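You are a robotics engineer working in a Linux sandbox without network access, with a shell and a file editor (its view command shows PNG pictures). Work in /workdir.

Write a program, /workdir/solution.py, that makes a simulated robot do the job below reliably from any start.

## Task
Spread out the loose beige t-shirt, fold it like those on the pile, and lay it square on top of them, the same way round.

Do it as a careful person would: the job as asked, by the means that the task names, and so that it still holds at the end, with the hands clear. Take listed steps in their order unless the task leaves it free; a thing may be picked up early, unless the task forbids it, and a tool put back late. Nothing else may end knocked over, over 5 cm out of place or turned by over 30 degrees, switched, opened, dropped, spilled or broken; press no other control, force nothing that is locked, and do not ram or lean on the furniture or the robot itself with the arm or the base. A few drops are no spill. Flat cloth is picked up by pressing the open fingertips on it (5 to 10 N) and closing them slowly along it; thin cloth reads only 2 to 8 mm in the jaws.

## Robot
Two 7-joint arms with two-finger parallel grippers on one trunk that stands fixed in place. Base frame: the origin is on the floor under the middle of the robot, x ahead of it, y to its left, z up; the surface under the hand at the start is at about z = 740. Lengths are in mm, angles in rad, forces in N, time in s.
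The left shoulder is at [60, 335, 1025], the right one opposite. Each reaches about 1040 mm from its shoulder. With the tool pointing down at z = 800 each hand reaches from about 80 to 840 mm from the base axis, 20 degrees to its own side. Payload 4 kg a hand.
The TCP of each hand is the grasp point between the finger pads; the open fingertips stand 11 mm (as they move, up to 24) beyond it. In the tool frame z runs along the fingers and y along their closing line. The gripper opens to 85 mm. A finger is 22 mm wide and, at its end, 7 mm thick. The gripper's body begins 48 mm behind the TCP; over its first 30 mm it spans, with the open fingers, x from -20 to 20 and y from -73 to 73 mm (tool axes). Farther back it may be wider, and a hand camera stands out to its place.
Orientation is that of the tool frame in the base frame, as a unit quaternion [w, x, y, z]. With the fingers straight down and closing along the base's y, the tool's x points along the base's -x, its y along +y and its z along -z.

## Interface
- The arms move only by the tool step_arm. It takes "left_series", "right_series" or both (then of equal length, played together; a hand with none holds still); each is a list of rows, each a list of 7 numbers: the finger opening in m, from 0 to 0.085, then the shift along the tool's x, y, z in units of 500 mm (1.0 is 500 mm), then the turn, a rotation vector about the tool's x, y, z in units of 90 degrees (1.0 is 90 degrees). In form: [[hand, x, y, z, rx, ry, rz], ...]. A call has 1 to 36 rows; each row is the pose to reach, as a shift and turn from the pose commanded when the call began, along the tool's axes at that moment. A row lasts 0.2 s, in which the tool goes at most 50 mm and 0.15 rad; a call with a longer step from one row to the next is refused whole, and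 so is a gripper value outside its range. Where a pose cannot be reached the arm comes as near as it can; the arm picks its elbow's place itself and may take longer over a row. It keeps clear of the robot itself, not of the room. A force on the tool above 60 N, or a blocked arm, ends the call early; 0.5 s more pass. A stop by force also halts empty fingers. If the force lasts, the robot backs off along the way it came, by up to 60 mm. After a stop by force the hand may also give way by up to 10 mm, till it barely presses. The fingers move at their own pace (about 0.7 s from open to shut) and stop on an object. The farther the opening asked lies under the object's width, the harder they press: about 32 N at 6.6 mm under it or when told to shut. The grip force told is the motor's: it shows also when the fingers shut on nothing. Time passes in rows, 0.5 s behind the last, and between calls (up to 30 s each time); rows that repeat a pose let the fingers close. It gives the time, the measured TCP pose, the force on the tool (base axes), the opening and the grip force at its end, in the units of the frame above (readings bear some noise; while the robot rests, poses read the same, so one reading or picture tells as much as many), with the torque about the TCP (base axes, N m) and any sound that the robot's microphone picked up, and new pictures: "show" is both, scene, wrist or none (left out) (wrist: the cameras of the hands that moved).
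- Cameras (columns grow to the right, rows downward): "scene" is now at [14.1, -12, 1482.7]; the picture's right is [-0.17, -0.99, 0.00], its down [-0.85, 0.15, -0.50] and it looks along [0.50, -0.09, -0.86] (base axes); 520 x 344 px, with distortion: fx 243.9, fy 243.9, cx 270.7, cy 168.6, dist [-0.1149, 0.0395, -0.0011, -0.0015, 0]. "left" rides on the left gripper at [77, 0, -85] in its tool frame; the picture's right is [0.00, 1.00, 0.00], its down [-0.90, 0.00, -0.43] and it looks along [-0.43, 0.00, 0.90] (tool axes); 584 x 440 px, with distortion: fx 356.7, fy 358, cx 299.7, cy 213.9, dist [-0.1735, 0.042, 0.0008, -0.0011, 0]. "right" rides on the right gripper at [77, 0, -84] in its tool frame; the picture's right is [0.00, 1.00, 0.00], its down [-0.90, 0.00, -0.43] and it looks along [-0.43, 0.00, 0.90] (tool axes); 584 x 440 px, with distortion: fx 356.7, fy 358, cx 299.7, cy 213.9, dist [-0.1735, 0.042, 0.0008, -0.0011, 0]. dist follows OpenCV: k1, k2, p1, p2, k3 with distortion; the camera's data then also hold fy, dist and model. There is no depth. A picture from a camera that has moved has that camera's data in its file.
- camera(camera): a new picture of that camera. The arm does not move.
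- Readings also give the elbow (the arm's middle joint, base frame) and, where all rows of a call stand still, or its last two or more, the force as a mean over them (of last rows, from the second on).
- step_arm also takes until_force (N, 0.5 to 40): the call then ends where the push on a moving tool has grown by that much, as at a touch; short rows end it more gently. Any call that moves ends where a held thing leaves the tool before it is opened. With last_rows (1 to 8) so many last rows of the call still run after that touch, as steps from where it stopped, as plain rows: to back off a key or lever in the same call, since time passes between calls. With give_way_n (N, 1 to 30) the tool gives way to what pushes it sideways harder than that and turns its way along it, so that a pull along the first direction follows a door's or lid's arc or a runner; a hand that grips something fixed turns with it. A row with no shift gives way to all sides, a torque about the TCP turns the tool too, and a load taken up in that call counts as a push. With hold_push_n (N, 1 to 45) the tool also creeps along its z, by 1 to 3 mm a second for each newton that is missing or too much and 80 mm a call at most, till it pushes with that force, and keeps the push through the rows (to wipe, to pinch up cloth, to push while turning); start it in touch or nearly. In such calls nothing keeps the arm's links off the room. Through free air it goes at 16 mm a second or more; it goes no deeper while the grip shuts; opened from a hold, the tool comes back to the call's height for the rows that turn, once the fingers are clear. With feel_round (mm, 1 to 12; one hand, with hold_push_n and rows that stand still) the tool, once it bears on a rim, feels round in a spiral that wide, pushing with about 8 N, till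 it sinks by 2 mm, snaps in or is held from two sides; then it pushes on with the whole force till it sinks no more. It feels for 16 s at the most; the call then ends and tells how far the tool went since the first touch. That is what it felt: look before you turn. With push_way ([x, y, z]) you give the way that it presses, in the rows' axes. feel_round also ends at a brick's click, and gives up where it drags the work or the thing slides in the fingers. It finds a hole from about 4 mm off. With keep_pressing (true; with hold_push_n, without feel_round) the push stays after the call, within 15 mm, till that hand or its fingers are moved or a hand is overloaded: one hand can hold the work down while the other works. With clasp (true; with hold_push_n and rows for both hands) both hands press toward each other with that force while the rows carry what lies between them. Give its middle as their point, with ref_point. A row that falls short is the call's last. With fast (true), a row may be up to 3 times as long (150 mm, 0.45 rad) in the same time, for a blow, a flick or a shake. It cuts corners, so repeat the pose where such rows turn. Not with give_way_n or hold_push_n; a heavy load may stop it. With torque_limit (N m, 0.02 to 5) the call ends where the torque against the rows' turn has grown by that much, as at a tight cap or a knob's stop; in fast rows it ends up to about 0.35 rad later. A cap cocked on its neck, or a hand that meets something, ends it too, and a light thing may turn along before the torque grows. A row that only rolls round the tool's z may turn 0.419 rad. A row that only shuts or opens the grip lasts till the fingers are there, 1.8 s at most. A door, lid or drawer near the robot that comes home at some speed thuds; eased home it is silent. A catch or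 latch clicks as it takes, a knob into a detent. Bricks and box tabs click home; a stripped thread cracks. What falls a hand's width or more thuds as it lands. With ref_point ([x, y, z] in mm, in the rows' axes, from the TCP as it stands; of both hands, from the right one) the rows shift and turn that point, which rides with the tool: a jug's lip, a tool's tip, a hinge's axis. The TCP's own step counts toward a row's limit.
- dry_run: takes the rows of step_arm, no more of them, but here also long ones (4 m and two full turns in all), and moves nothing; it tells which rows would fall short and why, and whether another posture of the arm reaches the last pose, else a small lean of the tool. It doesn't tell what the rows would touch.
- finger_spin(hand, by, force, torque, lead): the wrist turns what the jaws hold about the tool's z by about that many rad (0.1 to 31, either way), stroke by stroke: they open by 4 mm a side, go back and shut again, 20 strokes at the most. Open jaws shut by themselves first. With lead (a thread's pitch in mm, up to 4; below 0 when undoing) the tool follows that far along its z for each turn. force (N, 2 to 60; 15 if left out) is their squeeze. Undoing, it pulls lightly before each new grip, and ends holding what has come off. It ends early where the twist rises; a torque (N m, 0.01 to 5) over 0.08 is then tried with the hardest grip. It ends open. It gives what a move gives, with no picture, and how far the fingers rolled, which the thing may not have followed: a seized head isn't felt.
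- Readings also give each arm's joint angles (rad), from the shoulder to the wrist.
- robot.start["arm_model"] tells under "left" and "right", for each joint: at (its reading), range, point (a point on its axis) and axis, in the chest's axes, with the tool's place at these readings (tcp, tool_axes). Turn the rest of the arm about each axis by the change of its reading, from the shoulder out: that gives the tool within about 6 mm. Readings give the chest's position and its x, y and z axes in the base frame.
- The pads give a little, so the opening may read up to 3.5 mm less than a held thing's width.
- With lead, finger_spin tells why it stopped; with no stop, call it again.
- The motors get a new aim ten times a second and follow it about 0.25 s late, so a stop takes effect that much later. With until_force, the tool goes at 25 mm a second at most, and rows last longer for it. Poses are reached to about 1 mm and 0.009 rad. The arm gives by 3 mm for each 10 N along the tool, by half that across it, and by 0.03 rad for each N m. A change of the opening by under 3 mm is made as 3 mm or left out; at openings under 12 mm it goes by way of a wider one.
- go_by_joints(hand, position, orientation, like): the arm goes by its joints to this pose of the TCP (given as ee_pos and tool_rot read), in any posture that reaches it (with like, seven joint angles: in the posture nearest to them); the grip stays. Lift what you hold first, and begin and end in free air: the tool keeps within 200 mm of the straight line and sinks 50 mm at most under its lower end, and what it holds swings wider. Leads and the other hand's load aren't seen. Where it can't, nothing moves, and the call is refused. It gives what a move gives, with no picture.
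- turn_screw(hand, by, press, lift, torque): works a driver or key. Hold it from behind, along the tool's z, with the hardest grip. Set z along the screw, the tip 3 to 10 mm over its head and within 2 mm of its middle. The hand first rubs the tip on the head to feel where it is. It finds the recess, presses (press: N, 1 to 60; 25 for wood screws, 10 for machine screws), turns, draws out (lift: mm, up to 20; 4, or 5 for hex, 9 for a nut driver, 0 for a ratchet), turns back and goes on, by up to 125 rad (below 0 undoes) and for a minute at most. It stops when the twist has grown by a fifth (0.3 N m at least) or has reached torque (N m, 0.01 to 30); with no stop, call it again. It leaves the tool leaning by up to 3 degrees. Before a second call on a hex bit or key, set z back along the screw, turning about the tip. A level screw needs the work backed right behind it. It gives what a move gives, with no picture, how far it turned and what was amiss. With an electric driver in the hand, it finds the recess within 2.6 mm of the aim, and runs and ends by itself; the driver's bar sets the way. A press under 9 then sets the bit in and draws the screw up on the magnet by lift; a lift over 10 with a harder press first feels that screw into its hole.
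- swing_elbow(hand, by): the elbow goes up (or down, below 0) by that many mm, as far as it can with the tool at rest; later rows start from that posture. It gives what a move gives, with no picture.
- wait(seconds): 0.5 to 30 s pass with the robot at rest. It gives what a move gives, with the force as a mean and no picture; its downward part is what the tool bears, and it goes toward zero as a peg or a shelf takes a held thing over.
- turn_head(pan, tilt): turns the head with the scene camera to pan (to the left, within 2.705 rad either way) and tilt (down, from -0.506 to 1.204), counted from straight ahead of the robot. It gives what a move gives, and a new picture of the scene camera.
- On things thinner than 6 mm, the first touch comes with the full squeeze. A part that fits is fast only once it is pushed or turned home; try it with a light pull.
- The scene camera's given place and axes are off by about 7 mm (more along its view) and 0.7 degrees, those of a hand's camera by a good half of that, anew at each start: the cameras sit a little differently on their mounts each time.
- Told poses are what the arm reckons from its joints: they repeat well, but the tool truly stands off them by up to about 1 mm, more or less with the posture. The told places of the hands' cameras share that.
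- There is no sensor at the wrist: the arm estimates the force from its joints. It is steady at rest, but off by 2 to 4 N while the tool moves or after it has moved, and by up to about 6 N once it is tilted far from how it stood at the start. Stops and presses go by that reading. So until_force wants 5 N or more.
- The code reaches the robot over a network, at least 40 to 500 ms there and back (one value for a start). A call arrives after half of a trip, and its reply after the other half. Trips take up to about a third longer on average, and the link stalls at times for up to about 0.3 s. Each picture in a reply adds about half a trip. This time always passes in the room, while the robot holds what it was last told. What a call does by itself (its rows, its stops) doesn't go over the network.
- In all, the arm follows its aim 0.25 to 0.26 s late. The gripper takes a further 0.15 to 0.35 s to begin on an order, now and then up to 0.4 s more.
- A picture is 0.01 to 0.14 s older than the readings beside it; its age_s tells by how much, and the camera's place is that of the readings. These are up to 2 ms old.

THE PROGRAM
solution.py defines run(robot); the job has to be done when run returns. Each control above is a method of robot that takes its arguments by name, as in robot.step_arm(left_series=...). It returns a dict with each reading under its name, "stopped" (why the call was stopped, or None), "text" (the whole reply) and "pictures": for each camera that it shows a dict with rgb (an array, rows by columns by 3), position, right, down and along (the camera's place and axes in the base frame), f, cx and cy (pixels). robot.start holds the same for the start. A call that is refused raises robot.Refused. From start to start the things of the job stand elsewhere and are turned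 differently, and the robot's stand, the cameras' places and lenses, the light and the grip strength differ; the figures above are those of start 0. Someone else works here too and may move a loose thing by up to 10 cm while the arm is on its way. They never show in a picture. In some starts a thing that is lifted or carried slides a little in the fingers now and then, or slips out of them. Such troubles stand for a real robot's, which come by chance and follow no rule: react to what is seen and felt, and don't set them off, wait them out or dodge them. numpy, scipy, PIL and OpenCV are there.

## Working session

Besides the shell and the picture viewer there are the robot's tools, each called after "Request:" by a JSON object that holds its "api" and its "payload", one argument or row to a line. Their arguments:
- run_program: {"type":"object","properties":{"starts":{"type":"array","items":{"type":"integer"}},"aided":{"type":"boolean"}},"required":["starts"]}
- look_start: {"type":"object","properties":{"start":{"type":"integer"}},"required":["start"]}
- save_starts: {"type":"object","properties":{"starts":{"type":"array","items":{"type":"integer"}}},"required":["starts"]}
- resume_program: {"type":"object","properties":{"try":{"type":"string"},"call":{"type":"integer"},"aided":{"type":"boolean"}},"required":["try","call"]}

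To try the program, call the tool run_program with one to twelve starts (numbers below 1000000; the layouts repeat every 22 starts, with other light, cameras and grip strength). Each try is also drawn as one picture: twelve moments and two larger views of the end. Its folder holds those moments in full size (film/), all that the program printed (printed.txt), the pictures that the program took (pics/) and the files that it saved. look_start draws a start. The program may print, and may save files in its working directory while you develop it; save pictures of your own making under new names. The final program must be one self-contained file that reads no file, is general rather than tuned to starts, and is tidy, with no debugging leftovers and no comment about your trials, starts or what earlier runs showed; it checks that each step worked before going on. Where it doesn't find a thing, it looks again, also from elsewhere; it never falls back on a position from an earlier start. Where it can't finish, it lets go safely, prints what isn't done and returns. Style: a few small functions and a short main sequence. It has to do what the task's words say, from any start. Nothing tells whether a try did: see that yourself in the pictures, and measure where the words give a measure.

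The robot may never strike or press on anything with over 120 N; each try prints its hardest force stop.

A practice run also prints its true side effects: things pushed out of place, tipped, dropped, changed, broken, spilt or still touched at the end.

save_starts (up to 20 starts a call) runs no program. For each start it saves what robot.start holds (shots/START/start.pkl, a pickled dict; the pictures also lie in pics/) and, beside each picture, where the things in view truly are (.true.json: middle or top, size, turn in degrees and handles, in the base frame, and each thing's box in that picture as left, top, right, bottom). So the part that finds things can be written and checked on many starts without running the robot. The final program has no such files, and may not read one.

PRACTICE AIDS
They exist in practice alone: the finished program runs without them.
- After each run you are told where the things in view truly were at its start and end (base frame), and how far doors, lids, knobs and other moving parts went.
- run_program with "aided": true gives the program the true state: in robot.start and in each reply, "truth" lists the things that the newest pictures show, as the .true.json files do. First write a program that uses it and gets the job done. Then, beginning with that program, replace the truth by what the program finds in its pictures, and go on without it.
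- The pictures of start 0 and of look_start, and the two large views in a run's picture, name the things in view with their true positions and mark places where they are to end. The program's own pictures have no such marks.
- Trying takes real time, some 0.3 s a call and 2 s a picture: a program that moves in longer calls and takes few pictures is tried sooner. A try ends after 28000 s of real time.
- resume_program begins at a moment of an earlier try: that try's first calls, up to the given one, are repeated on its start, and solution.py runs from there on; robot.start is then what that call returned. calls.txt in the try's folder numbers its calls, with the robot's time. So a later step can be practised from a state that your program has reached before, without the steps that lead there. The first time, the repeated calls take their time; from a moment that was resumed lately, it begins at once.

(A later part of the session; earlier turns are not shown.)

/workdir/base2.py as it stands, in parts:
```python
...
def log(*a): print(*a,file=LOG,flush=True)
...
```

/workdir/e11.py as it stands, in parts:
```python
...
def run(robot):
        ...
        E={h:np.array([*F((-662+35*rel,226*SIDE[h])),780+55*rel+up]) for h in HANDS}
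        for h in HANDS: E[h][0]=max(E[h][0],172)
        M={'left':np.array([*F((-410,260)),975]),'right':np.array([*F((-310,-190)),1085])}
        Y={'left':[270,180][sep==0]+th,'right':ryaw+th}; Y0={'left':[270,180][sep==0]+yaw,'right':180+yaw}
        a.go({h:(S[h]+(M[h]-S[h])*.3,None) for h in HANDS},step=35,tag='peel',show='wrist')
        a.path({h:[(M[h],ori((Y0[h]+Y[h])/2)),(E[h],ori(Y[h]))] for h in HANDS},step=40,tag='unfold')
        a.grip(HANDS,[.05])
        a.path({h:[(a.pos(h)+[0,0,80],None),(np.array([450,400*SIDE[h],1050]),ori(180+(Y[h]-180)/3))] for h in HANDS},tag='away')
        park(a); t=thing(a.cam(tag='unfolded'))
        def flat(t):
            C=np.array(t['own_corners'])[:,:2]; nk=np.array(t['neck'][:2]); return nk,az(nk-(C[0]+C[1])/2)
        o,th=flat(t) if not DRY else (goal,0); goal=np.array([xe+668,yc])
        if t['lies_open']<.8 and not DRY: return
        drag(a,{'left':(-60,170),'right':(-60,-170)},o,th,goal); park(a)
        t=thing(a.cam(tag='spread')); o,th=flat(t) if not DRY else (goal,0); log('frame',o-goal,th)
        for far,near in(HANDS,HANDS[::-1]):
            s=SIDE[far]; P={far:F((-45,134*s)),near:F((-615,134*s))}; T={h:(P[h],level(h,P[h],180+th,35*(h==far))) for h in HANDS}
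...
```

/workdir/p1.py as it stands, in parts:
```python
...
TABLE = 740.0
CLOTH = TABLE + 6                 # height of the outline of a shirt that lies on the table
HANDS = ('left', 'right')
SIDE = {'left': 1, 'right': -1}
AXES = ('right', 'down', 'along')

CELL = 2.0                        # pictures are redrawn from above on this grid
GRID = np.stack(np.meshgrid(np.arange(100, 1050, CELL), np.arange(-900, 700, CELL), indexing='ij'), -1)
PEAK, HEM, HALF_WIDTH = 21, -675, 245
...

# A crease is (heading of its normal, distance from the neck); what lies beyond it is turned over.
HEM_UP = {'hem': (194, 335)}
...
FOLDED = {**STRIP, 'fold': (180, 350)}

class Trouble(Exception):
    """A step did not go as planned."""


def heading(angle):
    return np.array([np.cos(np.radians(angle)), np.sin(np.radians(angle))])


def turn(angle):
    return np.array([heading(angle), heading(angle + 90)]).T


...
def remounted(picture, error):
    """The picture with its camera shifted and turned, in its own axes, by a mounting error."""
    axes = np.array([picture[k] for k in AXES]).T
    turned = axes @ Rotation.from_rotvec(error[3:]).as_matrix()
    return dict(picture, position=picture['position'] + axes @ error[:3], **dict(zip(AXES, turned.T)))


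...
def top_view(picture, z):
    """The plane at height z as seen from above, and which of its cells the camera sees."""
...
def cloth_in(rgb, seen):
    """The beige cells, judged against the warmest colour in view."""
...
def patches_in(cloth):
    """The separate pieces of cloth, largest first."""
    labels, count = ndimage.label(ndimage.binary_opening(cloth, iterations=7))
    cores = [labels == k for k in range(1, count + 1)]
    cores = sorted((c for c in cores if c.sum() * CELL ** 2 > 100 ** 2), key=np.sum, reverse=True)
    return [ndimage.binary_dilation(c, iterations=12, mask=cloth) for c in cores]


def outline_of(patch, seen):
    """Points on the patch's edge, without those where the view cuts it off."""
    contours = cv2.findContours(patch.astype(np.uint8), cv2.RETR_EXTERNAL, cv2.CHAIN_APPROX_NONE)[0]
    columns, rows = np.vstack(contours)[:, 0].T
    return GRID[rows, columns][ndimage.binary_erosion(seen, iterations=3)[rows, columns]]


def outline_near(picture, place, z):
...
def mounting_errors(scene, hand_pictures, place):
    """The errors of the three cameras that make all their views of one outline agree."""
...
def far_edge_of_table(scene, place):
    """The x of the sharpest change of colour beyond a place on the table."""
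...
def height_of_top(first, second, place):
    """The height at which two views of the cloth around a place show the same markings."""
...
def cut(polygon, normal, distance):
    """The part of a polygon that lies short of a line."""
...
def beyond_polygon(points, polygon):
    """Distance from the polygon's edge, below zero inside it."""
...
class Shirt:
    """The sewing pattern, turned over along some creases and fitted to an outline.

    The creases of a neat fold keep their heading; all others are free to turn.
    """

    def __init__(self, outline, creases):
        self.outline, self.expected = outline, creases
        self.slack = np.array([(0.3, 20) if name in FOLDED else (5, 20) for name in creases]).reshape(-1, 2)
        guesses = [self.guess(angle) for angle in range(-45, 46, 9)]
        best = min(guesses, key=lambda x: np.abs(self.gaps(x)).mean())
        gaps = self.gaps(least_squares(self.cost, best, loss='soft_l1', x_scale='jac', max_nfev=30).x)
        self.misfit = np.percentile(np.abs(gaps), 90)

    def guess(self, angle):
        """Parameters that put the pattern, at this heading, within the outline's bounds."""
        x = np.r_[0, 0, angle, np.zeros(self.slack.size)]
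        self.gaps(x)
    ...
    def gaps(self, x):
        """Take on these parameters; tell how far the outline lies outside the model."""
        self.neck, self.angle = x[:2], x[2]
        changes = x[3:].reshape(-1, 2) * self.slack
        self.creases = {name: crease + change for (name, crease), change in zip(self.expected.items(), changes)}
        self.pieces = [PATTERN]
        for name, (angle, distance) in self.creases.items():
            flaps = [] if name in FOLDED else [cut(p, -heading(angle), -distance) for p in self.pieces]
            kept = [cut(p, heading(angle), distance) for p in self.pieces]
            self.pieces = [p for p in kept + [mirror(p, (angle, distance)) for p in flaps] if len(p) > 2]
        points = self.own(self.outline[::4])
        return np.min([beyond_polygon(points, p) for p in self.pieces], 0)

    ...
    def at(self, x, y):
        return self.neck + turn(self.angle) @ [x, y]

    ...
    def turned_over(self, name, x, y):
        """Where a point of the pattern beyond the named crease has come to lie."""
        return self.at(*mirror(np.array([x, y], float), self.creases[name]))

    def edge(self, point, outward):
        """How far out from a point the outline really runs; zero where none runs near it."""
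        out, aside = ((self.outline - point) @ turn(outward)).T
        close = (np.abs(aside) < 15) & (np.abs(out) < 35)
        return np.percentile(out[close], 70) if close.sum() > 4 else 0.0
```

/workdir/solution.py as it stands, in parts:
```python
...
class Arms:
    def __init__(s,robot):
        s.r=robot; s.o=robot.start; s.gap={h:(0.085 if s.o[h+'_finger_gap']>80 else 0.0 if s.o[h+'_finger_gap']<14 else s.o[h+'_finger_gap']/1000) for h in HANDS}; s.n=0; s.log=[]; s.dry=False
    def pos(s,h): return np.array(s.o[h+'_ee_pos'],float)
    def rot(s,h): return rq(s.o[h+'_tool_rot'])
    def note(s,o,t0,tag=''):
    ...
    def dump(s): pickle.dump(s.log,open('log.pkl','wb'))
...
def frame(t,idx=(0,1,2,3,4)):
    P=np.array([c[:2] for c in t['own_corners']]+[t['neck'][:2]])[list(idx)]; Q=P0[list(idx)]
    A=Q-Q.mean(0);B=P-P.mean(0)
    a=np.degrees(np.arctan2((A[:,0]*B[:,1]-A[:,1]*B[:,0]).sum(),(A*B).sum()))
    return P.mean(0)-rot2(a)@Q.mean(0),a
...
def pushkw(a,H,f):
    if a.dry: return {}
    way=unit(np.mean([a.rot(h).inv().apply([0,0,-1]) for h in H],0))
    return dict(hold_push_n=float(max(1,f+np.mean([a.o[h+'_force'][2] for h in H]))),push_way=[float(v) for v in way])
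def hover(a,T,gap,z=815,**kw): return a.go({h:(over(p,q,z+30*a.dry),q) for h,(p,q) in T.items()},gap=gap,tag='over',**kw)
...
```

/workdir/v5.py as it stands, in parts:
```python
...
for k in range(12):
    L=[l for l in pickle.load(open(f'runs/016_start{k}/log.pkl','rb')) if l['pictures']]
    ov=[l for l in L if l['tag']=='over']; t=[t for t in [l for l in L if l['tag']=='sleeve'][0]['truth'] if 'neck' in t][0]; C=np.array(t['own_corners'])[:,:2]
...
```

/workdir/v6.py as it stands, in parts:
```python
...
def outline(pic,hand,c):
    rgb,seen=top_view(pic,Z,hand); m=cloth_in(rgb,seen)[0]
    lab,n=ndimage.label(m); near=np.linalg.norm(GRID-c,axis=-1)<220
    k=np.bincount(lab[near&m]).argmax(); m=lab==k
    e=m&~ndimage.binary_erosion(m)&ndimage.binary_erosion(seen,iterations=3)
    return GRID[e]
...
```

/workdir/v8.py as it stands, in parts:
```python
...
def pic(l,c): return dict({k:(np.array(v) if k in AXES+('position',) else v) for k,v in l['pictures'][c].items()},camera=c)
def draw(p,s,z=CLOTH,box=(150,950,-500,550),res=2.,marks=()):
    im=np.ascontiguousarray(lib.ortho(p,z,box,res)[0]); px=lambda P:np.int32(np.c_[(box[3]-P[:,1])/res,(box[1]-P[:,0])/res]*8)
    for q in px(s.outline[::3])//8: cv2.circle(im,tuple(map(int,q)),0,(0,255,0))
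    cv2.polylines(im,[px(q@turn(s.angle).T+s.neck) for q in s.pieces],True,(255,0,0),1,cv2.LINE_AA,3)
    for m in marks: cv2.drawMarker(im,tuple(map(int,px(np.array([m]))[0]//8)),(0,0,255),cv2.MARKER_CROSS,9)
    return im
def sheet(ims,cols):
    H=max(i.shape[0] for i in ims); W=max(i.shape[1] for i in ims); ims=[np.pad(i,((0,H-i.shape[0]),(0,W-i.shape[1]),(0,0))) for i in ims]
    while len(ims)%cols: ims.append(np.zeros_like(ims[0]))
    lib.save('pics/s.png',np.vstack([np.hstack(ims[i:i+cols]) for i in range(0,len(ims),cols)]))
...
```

```bash
cd /workdir; python - <<'E'
s=open('p1.py').read()
a=s.index("# A crease is"); b=s.index("class Trouble")
s=s[:a]+'''# A crease is (heading of its normal, distance from the neck). What lies beyond a stray crease is
# turned over on top; what lies beyond any other is out of sight.
STRAY = {'hem': (194, 335), 'sleeve': (-70, 172)}
LEFT, RIGHT, WHOLE, HALVED = {'left': (90, 135)}, {'right': (-90, 135)}, {'end': (180, 655)}, {'end': (180, 345)}
SHAPES = {
    'heaped': STRAY,
    'hem up': {'hem': STRAY['hem']},
    'sleeve in': {'sleeve': STRAY['sleeve'], **WHOLE},
    'flat': WHOLE,
    'left folded': {**LEFT, **WHOLE},
    'right folded': {**RIGHT, **WHOLE},
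    'strip': {**LEFT, **RIGHT, **WHOLE},
    'folded': {**LEFT, **RIGHT, **HALVED},
}


'''+s[b:]
s=s.replace('''    """The sewing pattern, turned over along some creases and fitted to an outline.

    The creases of a neat fold keep their heading; all others are free to turn.
    """

    def __init__(self, outline, creases):
        self.outline, self.expected = outline, creases
        self.slack = np.array([(0.3, 20) if name in FOLDED else (5, 20) for name in creases]).reshape(-1, 2)
''','''    """The sewing pattern, creased into one of the shapes and fitted to an outline."""

    def __init__(self, outline, shape):
        self.outline, self.shape = outline, shape
        self.slack = np.array([(5 if name in STRAY else 0.1, 15) for name in SHAPES[shape]])
''')
s=s.replace("in zip(self.expected.items(), changes)}","in zip(SHAPES[self.shape].items(), changes)}")
s=s.replace("flaps = [] if name in FOLDED else [cut(p, -heading(angle), -distance) for p in self.pieces]","flaps = [cut(p, -heading(angle), -distance) for p in self.pieces if name in STRAY]")
s=s.replace("return np.min([beyond_polygon(points, p) for p in self.pieces], 0)","return np.min([np.full(len(points), 999)] + [beyond_polygon(points, p) for p in self.pieces], 0)")
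open('p1.py','w').write(s)
E
cat > v10.py <<'E'
from v8 import *
import sys
ims=[]
for k in (0,1,4,6,8,9,10):
    for l in pickle.load(open(f'runs/016_start{k}/log.pkl','rb')):
        if l['tag'] in('dragged','sleeve','unfolded','spread','folded') and l['pictures']:
            sc=pic(l,'scene'); rgb,seen=top_view(sc,CLOTH); P=patches_in(cloth_in(rgb,seen)); c=np.array(l['truth'][0]['centre'][:2]) 
            t0=time.time(); o=outline_near(sc,[550,-20],CLOTH); S=sorted([Shirt(o,n) for n in SHAPES],key=lambda s:s.misfit); s=S[0]
            print(k,l['tag'],len(P),'|',*[f'{q.shape} {q.misfit:.0f};' for q in S[:3]],s.neck,round(s.angle,1),*[v[1].round() for v in s.creases.values()],round(time.time()-t0,1))
            if k in(0,6,9): ims.append(draw(sc,s,res=2.8,box=(130,980,-520,480)))
sheet(ims,6)
E
python v10.py
```

```text
0 dragged 2 | heaped 8; strip 14; hem up 17; [862.3 -83.7] 1.7 330.0 195.0 0.7
0 sleeve 2 | heaped 14; hem up 14; flat 23; [ 874.3 -116.7] 2.1 327.0 170.0 0.7
0 unfolded 2 | sleeve in 11; right folded 12; folded 12; [ 809.9 -134.4] 2.1 153.0 587.0 0.8
0 spread 2 | sleeve in 14; flat 14; strip 14; [ 879.2 -114.6] 2.1 180.0 659.0 0.8
0 folded 2 | folded 11; left folded 11; strip 48; [882.8 -99.4] 1.9 113.0 360.0 654.0 0.7
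0 folded 2 | strip 20; folded 26; left folded 27; [883.2 -97.4] 3.5 117.0 142.0 649.0 0.7
1 dragged 2 | heaped 6; folded 13; strip 13; [828.9  64.4] -0.7 334.0 178.0 0.7
1 sleeve 2 | heaped 10; hem up 10; strip 42; [840.8  38.9] 1.3 332.0 172.0 0.7
1 unfolded 2 | sleeve in 17; flat 18; left folded 18; [809.4  32.2] 1.7 133.0 632.0 0.9
1 spread 2 | hem up 14; folded 15; left folded 15; [849.5  52.5] 3.0 387.0 1.0
1 folded 2 | folded 7; left folded 7; strip 46; [848.7  56.1] 2.1 130.0 360.0 671.0 0.8
1 folded 2 | strip 9; folded 12; left folded 29; [850.2  54.2] 2.1 129.0 147.0 670.0 0.8
4 dragged 2 | heaped 7; strip 14; folded 14; [817.2 -11.7] -0.8 333.0 178.0 0.8
4 sleeve 2 | heaped 9; hem up 9; flat 28; [826.5 -38.8] 1.1 330.0 179.0 0.7
4 unfolded 2 | sleeve in 10; flat 11; left folded 11; [809.8 -37.7] 2.5 136.0 625.0 0.9
4 spread 2 | sleeve in 10; folded 10; strip 11; [837.6 -27.7] 1.9 142.0 628.0 0.9
4 folded 2 | folded 10; left folded 10; strip 43; [839.2 -18.1] 1.6 123.0 343.0 627.0 0.7
4 folded 2 | strip 13; folded 24; right folded 30; [839.8 -25.5] 1.7 128.0 136.0 623.0 0.7
6 dragged 2 | heaped 7; folded 15; hem up 18; [808.2  17.3] -1.0 333.0 178.0 0.7
6 sleeve 2 | heaped 11; hem up 12; flat 26; [815.4  -3.3] 0.5 330.0 105.0 0.7
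6 unfolded 2 | sleeve in 12; folded 14; left folded 14; [758.3 -16.9] 4.3 115.0 621.0 1.0
6 spread 2 | sleeve in 14; flat 14; strip 14; [832.2   2.2] 2.4 181.0 662.0 0.9
6 folded 2 | folded 14; left folded 14; sleeve in 43; [835.1  11.3] 2.2 123.0 358.0 643.0 0.8
6 folded 2 | strip 19; folded 19; left folded 26; [837.6   7.6] 1.3 122.0 135.0 639.0 0.8
8 dragged 2 | heaped 12; folded 15; strip 15; [813.1  12.8] 0.7 327.0 179.0 0.8
8 sleeve 2 | heaped 15; hem up 17; flat 19; [820.1  -7.5] 3.3 322.0 151.0 0.8
8 unfolded 2 | sleeve in 29; right folded 42; flat 45; [759.4 -57.5] -4.2 343.0 517.0 1.0
9 dragged 2 | heaped 8; folded 13; hem up 20; [820.7 101. ] -0.0 331.0 184.0 0.6
9 sleeve 2 | heaped 6; hem up 13; flat 26; [828.4  67.2] 0.5 333.0 315.0 0.8
9 unfolded 2 | right folded 10; sleeve in 10; flat 10; [768.7  65.5] 4.2 358.0 599.0 0.9
9 spread 2 | right folded 15; sleeve in 15; flat 15; [846.8  79.7] 2.2 359.0 618.0 0.8
9 folded 2 | left folded 9; folded 9; strip 45; [848.6  84.3] 1.3 120.0 615.0 0.8
10 dragged 2 | heaped 10; folded 13; strip 13; [813.6  25.5] -0.1 326.0 188.0 0.8
10 sleeve 2 | heaped 16; hem up 17; flat 21; [819.3   7.7] 1.3 322.0 166.0 0.7
10 unfolded 2 | sleeve in 15; folded 17; right folded 18; [790.8  -1.6] 5.3 113.0 608.0 0.8
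10 spread 2 | sleeve in 21; folded 23; strip 25; [838.    3.3] 3.4 98.0 656.0 0.8
10 folded 2 | folded 11; left folded 12; strip 36; [834.6   9.6] 2.4 125.0 327.0 652.0 0.8
10 folded 2 | strip 10; folded 10; right folded 24; [835.8 -11.6] 0.6 139.0 128.0 652.0 0.8
```

View /workdir/pics/s.png

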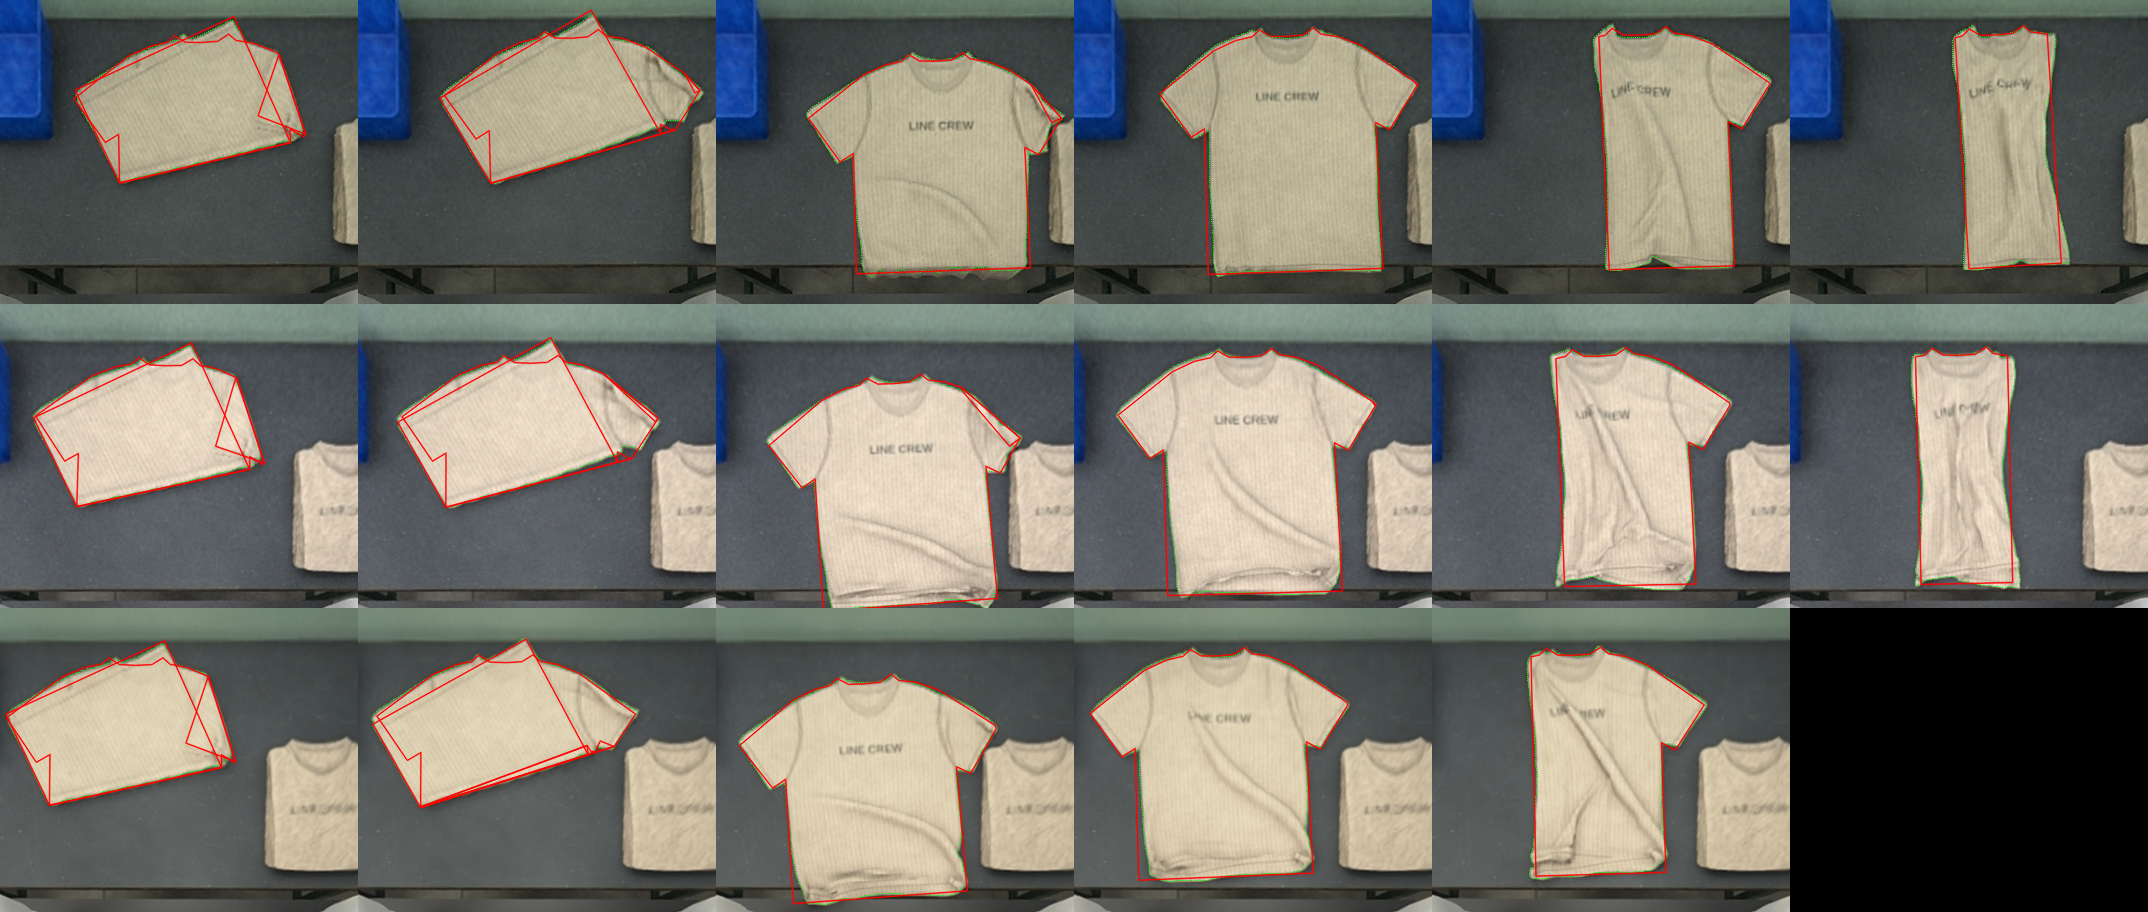

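```bash
cd /workdir; python - <<'E'
s=open('p1.py').read()
s=s.replace("{'end': (180, 655)}","{'end': (180, 640)}")
s=s.replace('''        gaps = self.gaps(least_squares(self.cost, best, loss='soft_l1', x_scale='jac', max_nfev=30).x)
        self.misfit = np.percentile(np.abs(gaps), 90)
''','''        limit = np.r_[[np.inf] * 3, [3] * self.slack.size]
        best = least_squares(self.cost, best, bounds=(-limit, limit), loss='soft_l1', x_scale='jac', max_nfev=30).x
        self.misfit = np.sqrt(np.mean(self.gaps(best) ** 2))
''')
s=s.replace("(5 if name in STRAY else 0.1, 15)","(4 if name in STRAY else 0.1, 15)")
s+='''
    def bounds(self):
        """The near, far, right and left end of a shirt with both sides folded, in its own frame."""
        return -self.creases['end'][1], PEAK, -self.creases['right'][1], self.creases['left'][1]

    def size(self):
        near, far, right, left = self.bounds()
        return np.array([far - near, left - right])

    def middle(self):
        near, far, right, left = self.bounds()
        return self.at((near + far) / 2, (right + left) / 2)
'''
open('p1.py','w').write(s)
E
python v10.py | cut -c1-110
cat > p2.py <<'E'


# ---------------------------------------------------------------- the arms

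UP = np.array([0, 0, 1.0])
HAND_LENGTH, WRIST_NEAREST, WRIST_FARTHEST = 310, 265, 708
ELBOW_UP = [0, 0.6, 0, 1.4, 0, 1.1, 0]


def tool(yaw=180, lean=0, toward=0):
    """Fingers down with the camera facing yaw - 180, their tips then swung toward a heading."""
    swing = Rotation.from_rotvec(np.radians(lean) * np.r_[heading(toward - 90), 0])
    return swing * Rotation.from_euler('z', yaw, degrees=True) * Rotation.from_quat([0, 1, 0, 0])


def shoulder(hand):
    return np.array([60, 335 * SIDE[hand], 1025.0])


def within_reach(hand, place, attitude):
    """The attitude, tilted as little as is needed to bring the wrist within the arm's reach."""
    way, fingers = place - shoulder(hand), attitude.apply(UP)
    length = np.linalg.norm(way)
    angle = np.arccos(np.clip(fingers @ way / length, -1, 1))
    cosines = (length ** 2 + HAND_LENGTH ** 2 - np.square([WRIST_NEAREST, WRIST_FARTHEST])) / (2 * HAND_LENGTH * length)
    axis = np.cross(fingers, way)
    excess = angle - np.clip(angle, *np.arccos(np.clip(cosines, -1, 1)))
    return Rotation.from_rotvec(excess * axis / np.linalg.norm(axis)) * attitude


def level(hand, spot, yaw, lean=0):
    """An attitude that reaches the spot with both fingertips equally low, leaning about as asked."""
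    for angle in sorted(range(-60, 61, 2), key=lambda a: abs(a - lean)):
        attitude = tool(yaw, angle, yaw - 180)
        wrists = np.array([[*spot, TABLE + 30], [*spot, TABLE + 70]]) - HAND_LENGTH * attitude.apply(UP)
        reach = np.linalg.norm(wrists - shoulder(hand), axis=1)
        if WRIST_NEAREST + 5 < reach.min() and reach.max() < WRIST_FARTHEST - 8:
            return attitude
    return tool(yaw, lean, yaw - 180)


def rows_between(start, goal, step):
    """Poses for the hands, one row apart, along straight lines."""
    def apart(a, b):
        return max(max(np.linalg.norm(a[h][0] - b[h][0]) / step, (a[h][1].inv() * b[h][1]).magnitude() / 0.135)
                   for h in a)

    def pose(hand, share):
        (p0, q0), (p1, q1) = start[hand], goal[hand]
        place = p0 + share * (p1 - p0)
        return place, within_reach(hand, place, q0 * Rotation.from_rotvec(share * (q0.inv() * q1).as_rotvec()))

    rows, share, stride = [{h: pose(h, 0) for h in start}], 0, 1 / np.ceil(max(1, apart(start, goal)))
    while share < 1 - 1e-9:
        for more in min(stride, 1 - share) * 0.7 ** np.arange(20):
            row = {h: pose(h, share + more) for h in start}
            if apart(rows[-1], row) <= 1.03:
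                break
        rows.append(row)
        share += more
    return rows[1:]


class Arms:
    """Moves of one or both hands; a pose is (place of the TCP, attitude)."""

    def __init__(self, robot):
        self.robot, self.state = robot, robot.start
        self.gap = {h: float(np.clip(robot.start[h + '_finger_gap'], 0, 85)) for h in HANDS}

    def pose(self, hand):
        return np.array(self.state[hand + '_ee_pos'], float), Rotation.from_quat(np.roll(self.state[hand + '_tool_rot'], -1))

    def call(self, series, **options):
        self.state = self.robot.step_arm(**{h + '_series': rows for h, rows in series.items()}, **options)
        if self.state['stopped']:
            raise Trouble(self.state['stopped'])

    def row(self, hand, place, attitude):
        p0, q0 = self.pose(hand)
        shift, spin = q0.inv().apply(place - p0) / 500, (q0.inv() * attitude).as_rotvec() / (np.pi / 2)
        return [self.gap[hand] / 1000, *shift.tolist(), *spin.tolist()]

    def follow(self, paths, step=45, gap=None, rest=0, show='none', **options):
        """Lead the hands together through their lists of poses."""
        if gap is not None:
            self.gap.update(dict.fromkeys(paths, gap))
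        stations = [{h: self.pose(h) for h in paths}]
        stations += [{h: (np.array(p, float), q) for h, (p, q) in zip(paths, poses)} for poses in zip(*paths.values())]
        rows = [row for a, b in zip(stations, stations[1:]) for row in rows_between(a, b, step)]
        rows += rows[-1:] * rest
        while rows:
            turned = [max((self.pose(h)[1].inv() * row[h][1]).magnitude() for h in paths) for row in rows[:36]]
            count = next((i for i, angle in enumerate(turned) if i and angle > 2.8), len(turned))
            now, rows = rows[:count], rows[count:]
            self.call({h: [self.row(h, *row[h]) for row in now] for h in paths}, show='none' if rows else show, **options)
            if any(np.linalg.norm((self.pose(h)[0] - now[-1][h][0])[:2]) > 25 for h in paths):
                raise Trouble('a hand fell short of its goal')

    def go(self, poses, **options):
        self.follow({h: [pose] for h, pose in poses.items()}, **options)

    def shift(self, shifts, **options):
        """Lead the hands through lists of shifts from where they are."""
        self.follow({h: [(self.pose(h)[0] + s, self.pose(h)[1]) for s in path] for h, path in shifts.items()}, **options)

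    def grip(self, hands, gap, rows=1, **options):
        self.gap.update(dict.fromkeys(hands, gap))
        self.call({h: [[gap / 1000, 0, 0, 0, 0, 0, 0]] * rows for h in hands}, show='none', **options)

    def hover(self, spots, gap, height=TABLE + 75, **options):
        """Bring the fingertips over spots, each given as (x and y, attitude)."""
        self.go({h: ([*(p - q.apply(8 * UP)[:2]), height], q) for h, (p, q) in spots.items()}, gap=gap, **options)

    def press(self, spots, gap, force):
        """Set the open fingertips on the cloth; returns the options that keep up the push."""
        self.hover(spots, gap, TABLE + 31 + 3 * (force < 5), step=15, rest=2)
        way = np.sum([self.pose(h)[1].inv().apply(-UP) for h in spots], 0)
        offset = np.mean([self.state[h + '_force'][2] for h in spots])
        push = {'hold_push_n': float(np.clip(force + offset, 1, 14)), 'push_way': (way / np.linalg.norm(way)).tolist()}
        self.grip(spots, gap, rows=3 + (force >= 5), **push)
        return push

    def pinch(self, spots, gap, inward, force=7):
        """Pinch up the cloth; a hand that gets too little of it tries again farther toward inward."""
        for least in (3, 3, 1.5):
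            self.grip(spots, 0, **self.press(spots, gap, force))
            missed = [h for h in spots if self.state[h + '_finger_gap'] < least]
            if not missed:
                return
            self.release(missed, gap, 45)
            spots = {h: (p + 10 * (inward - p) / np.linalg.norm(inward - p), q) for h, (p, q) in spots.items() if h in missed}
            force = min(force + 2, 10)
            self.hover(spots, gap)
        raise Trouble('the fingers got no cloth')

    def release(self, hands, gap, rise=90):
        self.grip(hands, gap)
        self.shift({h: [rise * UP] for h in hands})

    def parked(self, hand):
        return np.array([560, 480 * SIDE[hand], 1120.0]), tool()

    def unfurl(self):
        """Bring both arms, from whatever posture, out of the head's view with their elbows up."""
        place, attitude = self.parked('left')
        for hand in sorted(HANDS, key=lambda h: -SIDE[h] * self.pose(h)[0][1]):
            self.state = self.robot.go_by_joints(hand=hand, position=self.parked(hand)[0].tolist(), like=ELBOW_UP,
                                                 orientation=np.roll(attitude.as_quat(), 1).tolist())

    def park(self):
        """Take the hands up and out of the head's view, the nearer one first."""
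        for hand in sorted(HANDS, key=lambda h: self.pose(h)[0][0]):
            place, attitude = self.pose(hand)
            if np.linalg.norm(place - self.parked(hand)[0]) > 20:
                self.follow({hand: [(np.r_[place[:2], max(place[2], TABLE + 180)], attitude), self.parked(hand)]})

    def let_go(self):
        """Set down whatever cloth is held and take the hands away."""
        shut = [h for h in HANDS if self.gap[h] == 0]
        holding = [h for h in shut if self.state[h + '_finger_gap'] > 1]
        if holding:
            self.shift({h: [min(0, TABLE + 85 - self.pose(h)[0][2]) * UP] for h in holding})
        if shut:
            self.release(shut, 40, 60)
        self.park()


# ---------------------------------------------------------------- the workplace

class Bench:
    """What the cameras tell about the table, the pile and the loose shirt."""

    HEAD_POSES = ((0, 1.0), (-0.3, 1.0), (0.3, 1.0), (0, 0.8))

    def __init__(self, robot, arms):
        self.robot, self.arms = robot, arms
        self.errors = {name: np.zeros(6) for name in ('scene',) + HANDS}
        self.free = np.ones(GRID.shape[:2], bool)

    def picture(self, camera):
        """The camera's picture in the latest reply."""
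        picture = self.arms.state['pictures'][camera]
        placed = {k: np.array(picture[k], float) for k in ('position',) + AXES}
        return remounted(dict(picture, camera=camera, **placed), self.errors[camera])

    def cloth_patches(self, least):
        """Look with the head, from other angles if need be, till so many pieces of cloth show."""
        self.arms.park()
        for pan, tilt in self.HEAD_POSES:
            self.arms.state = self.robot.turn_head(pan=pan, tilt=tilt)
            self.scene = self.picture('scene')
            rgb, self.seen = top_view(self.scene, CLOTH)
            self.cloth = cloth_in(rgb, self.seen)
            patches = patches_in(self.cloth & self.free)
            if len(patches) >= least:
                return patches
        raise Trouble('the shirts are not to be seen')

    def disturbed(self):
        """Whether the latest scene picture shows cloth where the last full look showed none."""
        cloth = cloth_in(*top_view(self.picture('scene'), CLOTH))
        new = cloth & self.seen & ~ndimage.binary_dilation(self.cloth, iterations=4)
        nearby = ndimage.binary_dilation(self.cloth, iterations=50)
        return ndimage.binary_opening(new & nearby, iterations=2).sum() * CELL ** 2 > 2500

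    def survey(self):
        """True up the cameras on the loose shirt, then find the table's far edge and the pile."""
        for _ in range(3):
            place = GRID[self.cloth_patches(2)[0]].mean(0)
            pictures = []
            for ahead, twist in ((130, 0), (0, 90), (-40, 0)):
                self.arms.go({h: ([*(place + [ahead, 40 + 190 * SIDE[h]]), TABLE + 340], tool(180 + twist * SIDE[h]))
                              for h in HANDS}, gap=0, show='wrist')
                pictures += [self.picture(h) for h in HANDS]
            self.arms.park()
            self.arms.state = self.robot.camera(camera='scene')
            if not self.disturbed():
                break
        else:
            raise Trouble('the shirt does not lie still')
        self.errors = mounting_errors(self.scene, pictures, place)
        loose, pile = (GRID[p].mean(0) for p in self.cloth_patches(2)[:2])
        self.far_edge = far_edge_of_table(self.scene, loose)
        picture = self.from_above(pile, TABLE + 30)
        self.top = height_of_top(self.scene, picture, pile)
        self.measure_pile(picture, pile)

    def from_above(self, place, z):
        self.arms.go({'right': ([*(place - [62, 0]), z + 500], tool(180, 15))}, gap=0, show='wrist')
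        return self.picture('right')

    def measure_pile(self, picture, place):
        self.pile = Shirt(outline_near(picture, place, self.top - 6), 'folded')
        if self.pile.misfit > 12:
            raise Trouble('the pile is not to be made out')
        self.free = (np.abs((GRID - self.pile.middle()) @ turn(self.pile.angle) - [15, -25]) > self.pile.size() / 2 + 40).any(-1)

    def shirt(self):
        """The loose shirt, in the shape that fits its outline best."""
        outline = outline_of(self.cloth_patches(1)[0], self.seen & self.free)
        return min((Shirt(outline, shape) for shape in SHAPES), key=lambda s: s.misfit)

    def approach(self, spots, gap):
        """Hover over the spots, and make sure that nothing has been moved meanwhile."""
        self.arms.hover(spots, gap, show='scene')
        if self.disturbed():
            raise Trouble('the cloth has been moved')


# ---------------------------------------------------------------- the steps

def working_place(bench, shirt):
    """Where the neck should lie for the shirt to be spread out between the pile and the table's edges."""
    return np.array([bench.far_edge - (82 if 'hem' in shirt.creases else 45), bench.pile.middle()[1] + 495])


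def slide(arms, bench, shirt):
    """Draw the shirt by its shoulders to the working place, square to the table."""
    own = {'left': (-55, 185), 'right': (-50, -150)}
    spots = {h: (shirt.at(*own[h]), tool(180, 35)) for h in HANDS}
    goal = working_place(bench, shirt)
    goal[0] += np.clip(goal[0] - shirt.neck[0], 0, 8 if 'hem' in shirt.creases else 16)
    bench.approach(spots, 40)
    push = arms.press(spots, 40, 6)
    arms.shift({h: [[*(goal + own[h] - spots[h][0]), 0]] for h in HANDS}, step=20, **push)
    arms.shift({h: [70 * UP] for h in HANDS})


def turn_out_sleeve(arms, bench, shirt):
    """Take the sleeve that lies on the shirt by its cuff and lay it out to the side."""
    angle, cuff = shirt.angle, shirt.turned_over('sleeve', -162, -333)
    spots = {'right': (cuff, tool(angle + 166))}
    bench.approach(spots, 40)
    arms.pinch(spots, 40, shirt.turned_over('sleeve', -130, -230), force=4)
    end = np.r_[shirt.at(-141, -368), TABLE + 32]
    crest = (arms.pose('right')[0] + end) / 2 + 105 * UP
    arms.follow({'right': [(crest, tool(angle + 198, 15, 30)), (end, tool(angle + 231, 30, 30))]}, step=30)
    arms.grip(['right'], 40)
    arms.shift({'right': [[31, -25, 0], [31, -25, 70]]}, step=15)


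def free_left_corner(arms, bench, shirt, yaw, spots):
    """Draw the turned-up hem back till its left corner is off the sleeve, and take that corner."""
    way = turn(yaw) @ [-125, 65]
    arms.shift({'left': [[*(0.15 * way), 20], [*way, 20]], 'right': [[*(0.15 * way), 40], [*way, 90]]}, step=20)
    arms.release(['left'], 40, 70)
    expected = spots['left'][0] + way + turn(yaw) @ [165, 10]
    arms.hover({'left': (expected, tool(270 + yaw))}, 0, TABLE + 200, show='wrist')
    outline = outline_near(bench.picture('left'), expected, CLOTH)
    outline = outline[np.linalg.norm(outline - expected, axis=1) < 70]
    if not len(outline):
        raise Trouble('the corner of the hem is not to be seen')
    corner = outline[np.argmax(outline @ heading(yaw + 68))] + turn(yaw) @ [-14, -13]
    spots = {'left': (corner, level('left', corner, 270 + yaw))}
    arms.hover(spots, 50)
    arms.pinch(spots, 50, corner + turn(yaw) @ [-100, -100])


def turn_down_hem(arms, bench, shirt):
    """Take both corners of the hem that lies up over the chest and lay it down toward the robot."""
    angle = shirt.angle
    yaw = angle + 2 * (shirt.creases['hem'][0] - 180)
    left, right = shirt.turned_over('hem', -480, 232), shirt.turned_over('hem', HEM + 22, -220)
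    left += (shirt.edge(left, yaw + 90) - 10) * heading(yaw + 90)
    right += turn(yaw) @ [shirt.edge(right, yaw) - 18, 28 - shirt.edge(right - 10 * heading(yaw), yaw - 90)]
    spots = {'left': (left, tool(270 + yaw)), 'right': (right, level('right', right, 180 + yaw, 30))}
    bench.approach(spots, 40)
    arms.pinch(spots, 40, shirt.at(-250, 50))
    free_left_corner(arms, bench, shirt, yaw, spots)
    paths = {}
    for hand, crest, height, yaws in (('left', (-410, 245), 235, (270 + yaw, 270 + angle)),
                                      ('right', (-305, -204), 345, (180 + yaw, 90 + angle))):
        start, attitude = arms.pose(hand)
        crest = np.r_[shirt.at(*crest), TABLE + height]
        end = np.r_[np.maximum(shirt.at(HEM + 15, 226 * SIDE[hand]), [172, -np.inf]), TABLE + 40]
        paths[hand] = [(start + 0.3 * (crest - start), attitude), (crest, tool(np.mean(yaws))), (end, tool(yaws[1]))]
    arms.follow(paths, step=38)
    arms.release(HANDS, 50, 80)
    arms.go({h: ([450, 400 * SIDE[h], 1050], tool(180 + 30 * SIDE[h])) for h in HANDS})


def fold_side(arms, bench, shirt):
    """Lift a side by its fold line till it hangs free, and lay it back under the body."""
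    line = bench.pile.size()[1] / 2 - 14
    if shirt.shape == 'flat':
        far = 'left' if shirt.neck[1] < 0 else 'right'
        beyond = max(25, abs(shirt.neck[1]))
    else:
        far, done = ('right', 'left') if 'left' in shirt.creases else ('left', 'right')
        line, beyond = np.clip(2 * line + 3 - shirt.creases[done][1], line - 12, line + 12), 25
    side, near = SIDE[far], HANDS[far == 'left']
    ends = {far: -45, near: max(HEM + 60, 45 - shirt.creases['end'][1])}
    spots = {h: (shirt.at(x, side * line), 180 + shirt.angle, 35 * (h == far)) for h, x in ends.items()}
    spots = {h: (p, level(h, p, yaw, lean)) for h, (p, yaw, lean) in spots.items()}
    arms.hover({near: spots[near]}, 50, TABLE + 160)
    bench.approach(spots, 50)
    arms.pinch(spots, 50, shirt.at(-330, side * line))
    paths = {}
    for hand, lift, taut in ((far, 230, 5), (near, 135, -7)):
        stations = ((0, -0.15 * lift, 0.25 * lift), (0, -lift, lift), (0, -lift, 0.85 * lift),
                    (taut, 0, 10), (taut, beyond, 6))
        paths[hand] = [[*(turn(shirt.angle) @ [x, side * y]), z] for x, y, z in stations]
    arms.shift(paths, step=32)
    arms.release(HANDS, 25)


def fold_in_half(arms, bench, shirt):
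    """Lift the strip across its middle and draw it back over its lower half, the ends staying on the table."""
    length, width = bench.pile.size()
    line = PEAK - length - 10
    edges = {h: shirt.creases[h][1] + shirt.edge(shirt.at(line, SIDE[h] * shirt.creases[h][1]), shirt.angle + 90 * SIDE[h])
             for h in HANDS}
    spots = {h: (shirt.at(line, SIDE[h] * (edges[h] - 27)), tool(shirt.angle + 180 + 90 * SIDE[h])) for h in HANDS}
    bench.approach(spots, 50)
    arms.pinch(spots, 50, shirt.at(line, 0))
    wider = np.clip((width - 8 - sum(edges.values())) / 2, 0, 14)
    stations = ((30, 55), (250, 240), (240, 205), (30, 160), (-105, 100), (-195, 10))
    arms.shift({h: [[*(turn(shirt.angle) @ [x, SIDE[h] * wider]), z] for x, z in stations] for h in HANDS}, step=35)
    arms.release(HANDS, 30)
    bench.underlap = shirt.creases['end'][1] + line - 16


def lay_on_pile(arms, bench, shirt):
    """Take the folded shirt by both side edges, hem included, and lay it on the pile from its near edge on."""
    bench.measure_pile(bench.from_above(bench.pile.middle(), bench.top), bench.pile.middle())
    place, pile, top = shirt.middle(), bench.pile, bench.top
    shirt = Shirt(outline_near(bench.from_above(place, TABLE + 20), place, TABLE + 17), 'folded')
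    near, far, right, left = shirt.bounds()
    hang = min(bench.underlap - 22, far - near - 60)
    spots = {}
    for hand, y in (('left', left), ('right', right)):
        outward = shirt.angle + 90 * SIDE[hand]
        spot = shirt.at(near + hang, y)
        spots[hand] = (spot + (shirt.edge(spot, outward) - 12) * heading(outward), tool(180 + shirt.angle, 30, shirt.angle))
    bench.approach(spots, 58)
    arms.pinch(spots, 58, shirt.at(near + hang - 100, 0))
    own = {h: (arms.pose(h)[0][:2] - shirt.middle()) @ turn(shirt.angle) for h in HANDS}
    lift = ((15, TABLE + 70), (0.6 * hang, TABLE + 20 + 0.85 * hang), (0.7 * hang, top + 82 + hang))
    lay = ((hang - 20, top + 82 + hang), (hang - 20, top + 22 + hang), (0.5 * hang, top + 22 + 0.7 * hang),
           (15, top + 97), (0, top + 47))
    for over, stations in ((shirt, lift), (pile, lay)):
        attitude = tool(180 + over.angle, 30, over.angle)
        arms.follow({h: [([*(over.middle() + turn(over.angle) @ (own[h] - [back, 0])), z], attitude) for back, z in stations]
                     for h in HANDS}, step=28)
    arms.release(HANDS, 35, 100)


def next_step(bench, shirt):
    if shirt.misfit > 25:
        raise Trouble('the shirt lies in a shape that I cannot work from')
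    if shirt.shape in ('heaped', 'hem up', 'sleeve in', 'flat'):
        if (np.abs(shirt.neck - working_place(bench, shirt)) > [22, 35]).any() or abs(shirt.angle) > 5:
            return slide
    return {'heaped': turn_out_sleeve, 'sleeve in': turn_out_sleeve, 'hem up': turn_down_hem, 'flat': fold_side,
            'left folded': fold_side, 'right folded': fold_side, 'strip': fold_in_half, 'folded': lay_on_pile}[shirt.shape]


def run(robot):
    arms = Arms(robot)
    bench = Bench(robot, arms)
    try:
        arms.unfurl()
        bench.survey()
        for _ in range(14):
            shirt = bench.shirt()
            step = next_step(bench, shirt)
            try:
                step(arms, bench, shirt)
                if step is lay_on_pile:
                    break
            except Trouble as trouble:
                print(f'{step.__name__}: {trouble}; looking again')
                arms.let_go()
        arms.park()
        bench.from_above(bench.pile.middle(), bench.top + 20)
        arms.park()
    except (Trouble, robot.Refused) as trouble:
        print(f'Not done: {trouble}')
        arms.let_go()
E
cat > dbg.py <<'E'


# ---- practice logging
import pickle as _pk, time as _tm, sys as _sys, traceback as _tb
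_LOG=open('log.txt','w'); _PICS=[]
np.set_printoptions(precision=1,suppress=True,linewidth=200)
def _log(*a): print(*a,file=_LOG,flush=True)
def _who():
    f=_sys._getframe(2); n=[]
    while f and f.f_code.co_name not in('run','_main'): n.append(f.f_code.co_name); f=f.f_back
    n=[x for x in n if x not in('call','follow','go','<dictcomp>','<genexpr>','<listcomp>','_shirt')][::-1]; return '.'.join(n)
class _Robot:
    def __init__(s,r): s._r=r; s.start=r.start; s.Refused=r.Refused; s.n=0
    def __getattr__(s,name):
        def f(**kw):
            t0=_tm.time(); tag=_who()
            try: o=getattr(s._r,name)(**kw)
            except s.Refused as e: _log('REFUSED',tag,e); raise
            s.n+=1
            if 'left_ee_pos' in o:
                keep=[l for l in o['text'].split('\n') if 'reach' in l or 'short' in l or 'slid' in l or 'sound' in l]
                _log(f"[{s.n}] {tag} t={o['t']} real={_tm.time()-t0:.0f}",*[f"{h[0]}:{np.round(o[h+'_ee_pos']).astype(int).tolist()} F{np.round(o[h+'_force']).astype(int).tolist()} g{o[h+'_finger_gap']}" for h in HANDS],o['stopped'] or '',*keep)
            if o.get('pictures'): _PICS.append({'t':o.get('t'),'pictures':o['pictures'],'truth':o.get('truth'),'tag':tag,'n':s.n})
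            return o
        return f
_oshirt=Bench.shirt
def _shirt(b):
    s=_oshirt(b); _PICS[-1]['tag']=s.shape; _PICS[-1]['errors']=b.errors
    _log('SEE',s.shape,round(s.misfit,1),s.neck,round(s.angle,1),{k:round(float(v[1])) for k,v in s.creases.items()},'far',b.far_edge,'top',b.top,'pile',b.pile.middle(),b.pile.size(),round(b.pile.angle,1))
    for t in _PICS[-1]['truth'] or []:
        if 'own_corners' in t: _log('   truth',np.int_(t['own_corners']).tolist(),t['neck'],t['lies_open'],t['top_z'])
    return s
Bench.shirt=_shirt
_main=run
def run(robot):
    try: _main(_Robot(robot))
    except Exception: _log('CRASH',_tb.format_exc())
    finally: _pk.dump(_PICS,open('log.pkl','wb'))
E
cat p1.py p2.py dbg.py > solution.py; python -c "import solution"; rm -f log.txt
```

```text
0 dragged 2 | heaped 4; hem up 16; strip 20; [862.3 -83.7] 1.7 330.0 195.0 0.6
0 sleeve 2 | heaped 7; hem up 7; strip 24; [ 874.1 -116.8] 2.1 327.0 214.0 0.6
0 unfolded 2 | sleeve in 7; flat 8; right folded 36; [ 813.1 -133.3] 2.2 192.0 595.0 0.8
0 spread 2 | flat 8; sleeve in 8; right folded 35; [ 879.2 -114.6] 2.1 658.0 0.8
0 folded 2 | left folded 7; strip 27; right folded 29; [882.6 -98.9] 2.0 111.0 654.0 0.8
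0 folded 2 | strip 11; right folded 37; left folded 41; [883.1 -98.4] 3.5 118.0 141.0 648.0 0.7
1 dragged 2 | heaped 3; hem up 15; strip 19; [829.   64.4] -0.7 334.0 177.0 0.6
1 sleeve 2 | hem up 6; heaped 6; strip 25; [840.8  38.3] 1.2 332.0 0.5
1 unfolded 2 | sleeve in 9; flat 10; right folded 38; [809.2  30.7] 1.4 201.0 632.0 0.9
1 spread 2 | flat 8; sleeve in 9; right folded 38; [845.9  47.9] 2.3 667.0 0.9
1 folded 2 | left folded 5; right folded 28; sleeve in 29; [848.8  56.2] 2.1 130.0 671.0 0.8
1 folded 2 | strip 6; right folded 30; left folded 31; [850.2  54.2] 2.1 129.0 147.0 670.0 0.6
4 dragged 2 | heaped 4; hem up 16; strip 19; [817.4 -11.7] -0.7 333.0 177.0 0.7
4 sleeve 2 | heaped 6; hem up 6; strip 23; [826.4 -38.9] 1.1 330.0 211.0 0.7
4 unfolded 2 | sleeve in 6; flat 7; right folded 38; [809.5 -37.3] 2.6 189.0 625.0 0.9
4 spread 2 | sleeve in 6; flat 6; right folded 36; [837.4 -28.7] 1.7 204.0 628.0 0.8
4 folded 2 | left folded 7; strip 25; right folded 26; [839.1 -17.9] 1.6 123.0 627.0 0.7
4 folded 2 | strip 8; right folded 34; left folded 34; [839.8 -25.5] 1.7 128.0 136.0 623.0 0.7
6 dragged 2 | heaped 4; hem up 16; strip 20; [808.4  16.9] -1.1 333.0 178.0 0.6
6 sleeve 2 | heaped 7; hem up 7; strip 24; [814.1  -3.5] 0.1 329.0 215.0 0.6
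6 unfolded 2 | sleeve in 7; flat 9; right folded 34; [757.3 -16.4] 4.3 180.0 620.0 0.8
6 spread 2 | sleeve in 9; flat 9; right folded 35; [832.4   1.7] 2.4 217.0 662.0 0.9
6 folded 2 | left folded 9; right folded 25; strip 27; [835.   11.7] 2.2 123.0 645.0 0.8
6 folded 2 | strip 11; left folded 37; right folded 38; [837.6   7.6] 1.3 122.0 135.0 639.0 0.6
8 dragged 2 | heaped 7; hem up 20; strip 21; [812.6  12.3] 0.6 325.0 178.0 0.6
8 sleeve 2 | heaped 9; hem up 9; strip 23; [819.7  -7.7] 3.1 322.0 202.0 0.6
8 unfolded 2 | flat 38; left folded 40; sleeve in 41; [781.7 -39.6] -4.8 595.0 0.7
9 dragged 2 | heaped 4; hem up 17; strip 20; [820.7 101. ] -0.1 331.0 184.0 0.6
9 sleeve 2 | hem up 7; heaped 7; strip 25; [830.8  69.1] 0.6 327.0 0.6
9 unfolded 2 | flat 7; sleeve in 7; right folded 38; [768.7  65.5] 4.2 599.0 0.8
9 spread 2 | flat 9; sleeve in 9; left folded 35; [846.8  79.8] 2.2 618.0 0.8
9 folded 2 | left folded 6; right folded 29; strip 30; [848.6  84.3] 1.3 120.0 615.0 0.8
10 dragged 2 | heaped 6; hem up 18; strip 20; [813.8  25.5] -0.1 326.0 189.0 0.6
10 sleeve 2 | heaped 9; hem up 9; strip 23; [819.1   7. ] 1.1 322.0 212.0 0.6
10 unfolded 2 | sleeve in 11; flat 13; right folded 30; [789.9  -3.6] 5.0 167.0 608.0 0.8
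10 spread 2 | sleeve in 12; flat 14; right folded 29; [836.7   2.9] 3.3 170.0 655.0 0.7
10 folded 2 | left folded 9; right folded 24; strip 25; [835.3   7.1] 1.7 132.0 653.0 0.7
10 folded 2 | strip 7; right folded 33; left folded 34; [835.7 -11.6] 0.6 139.0 128.0 651.0 0.7
```

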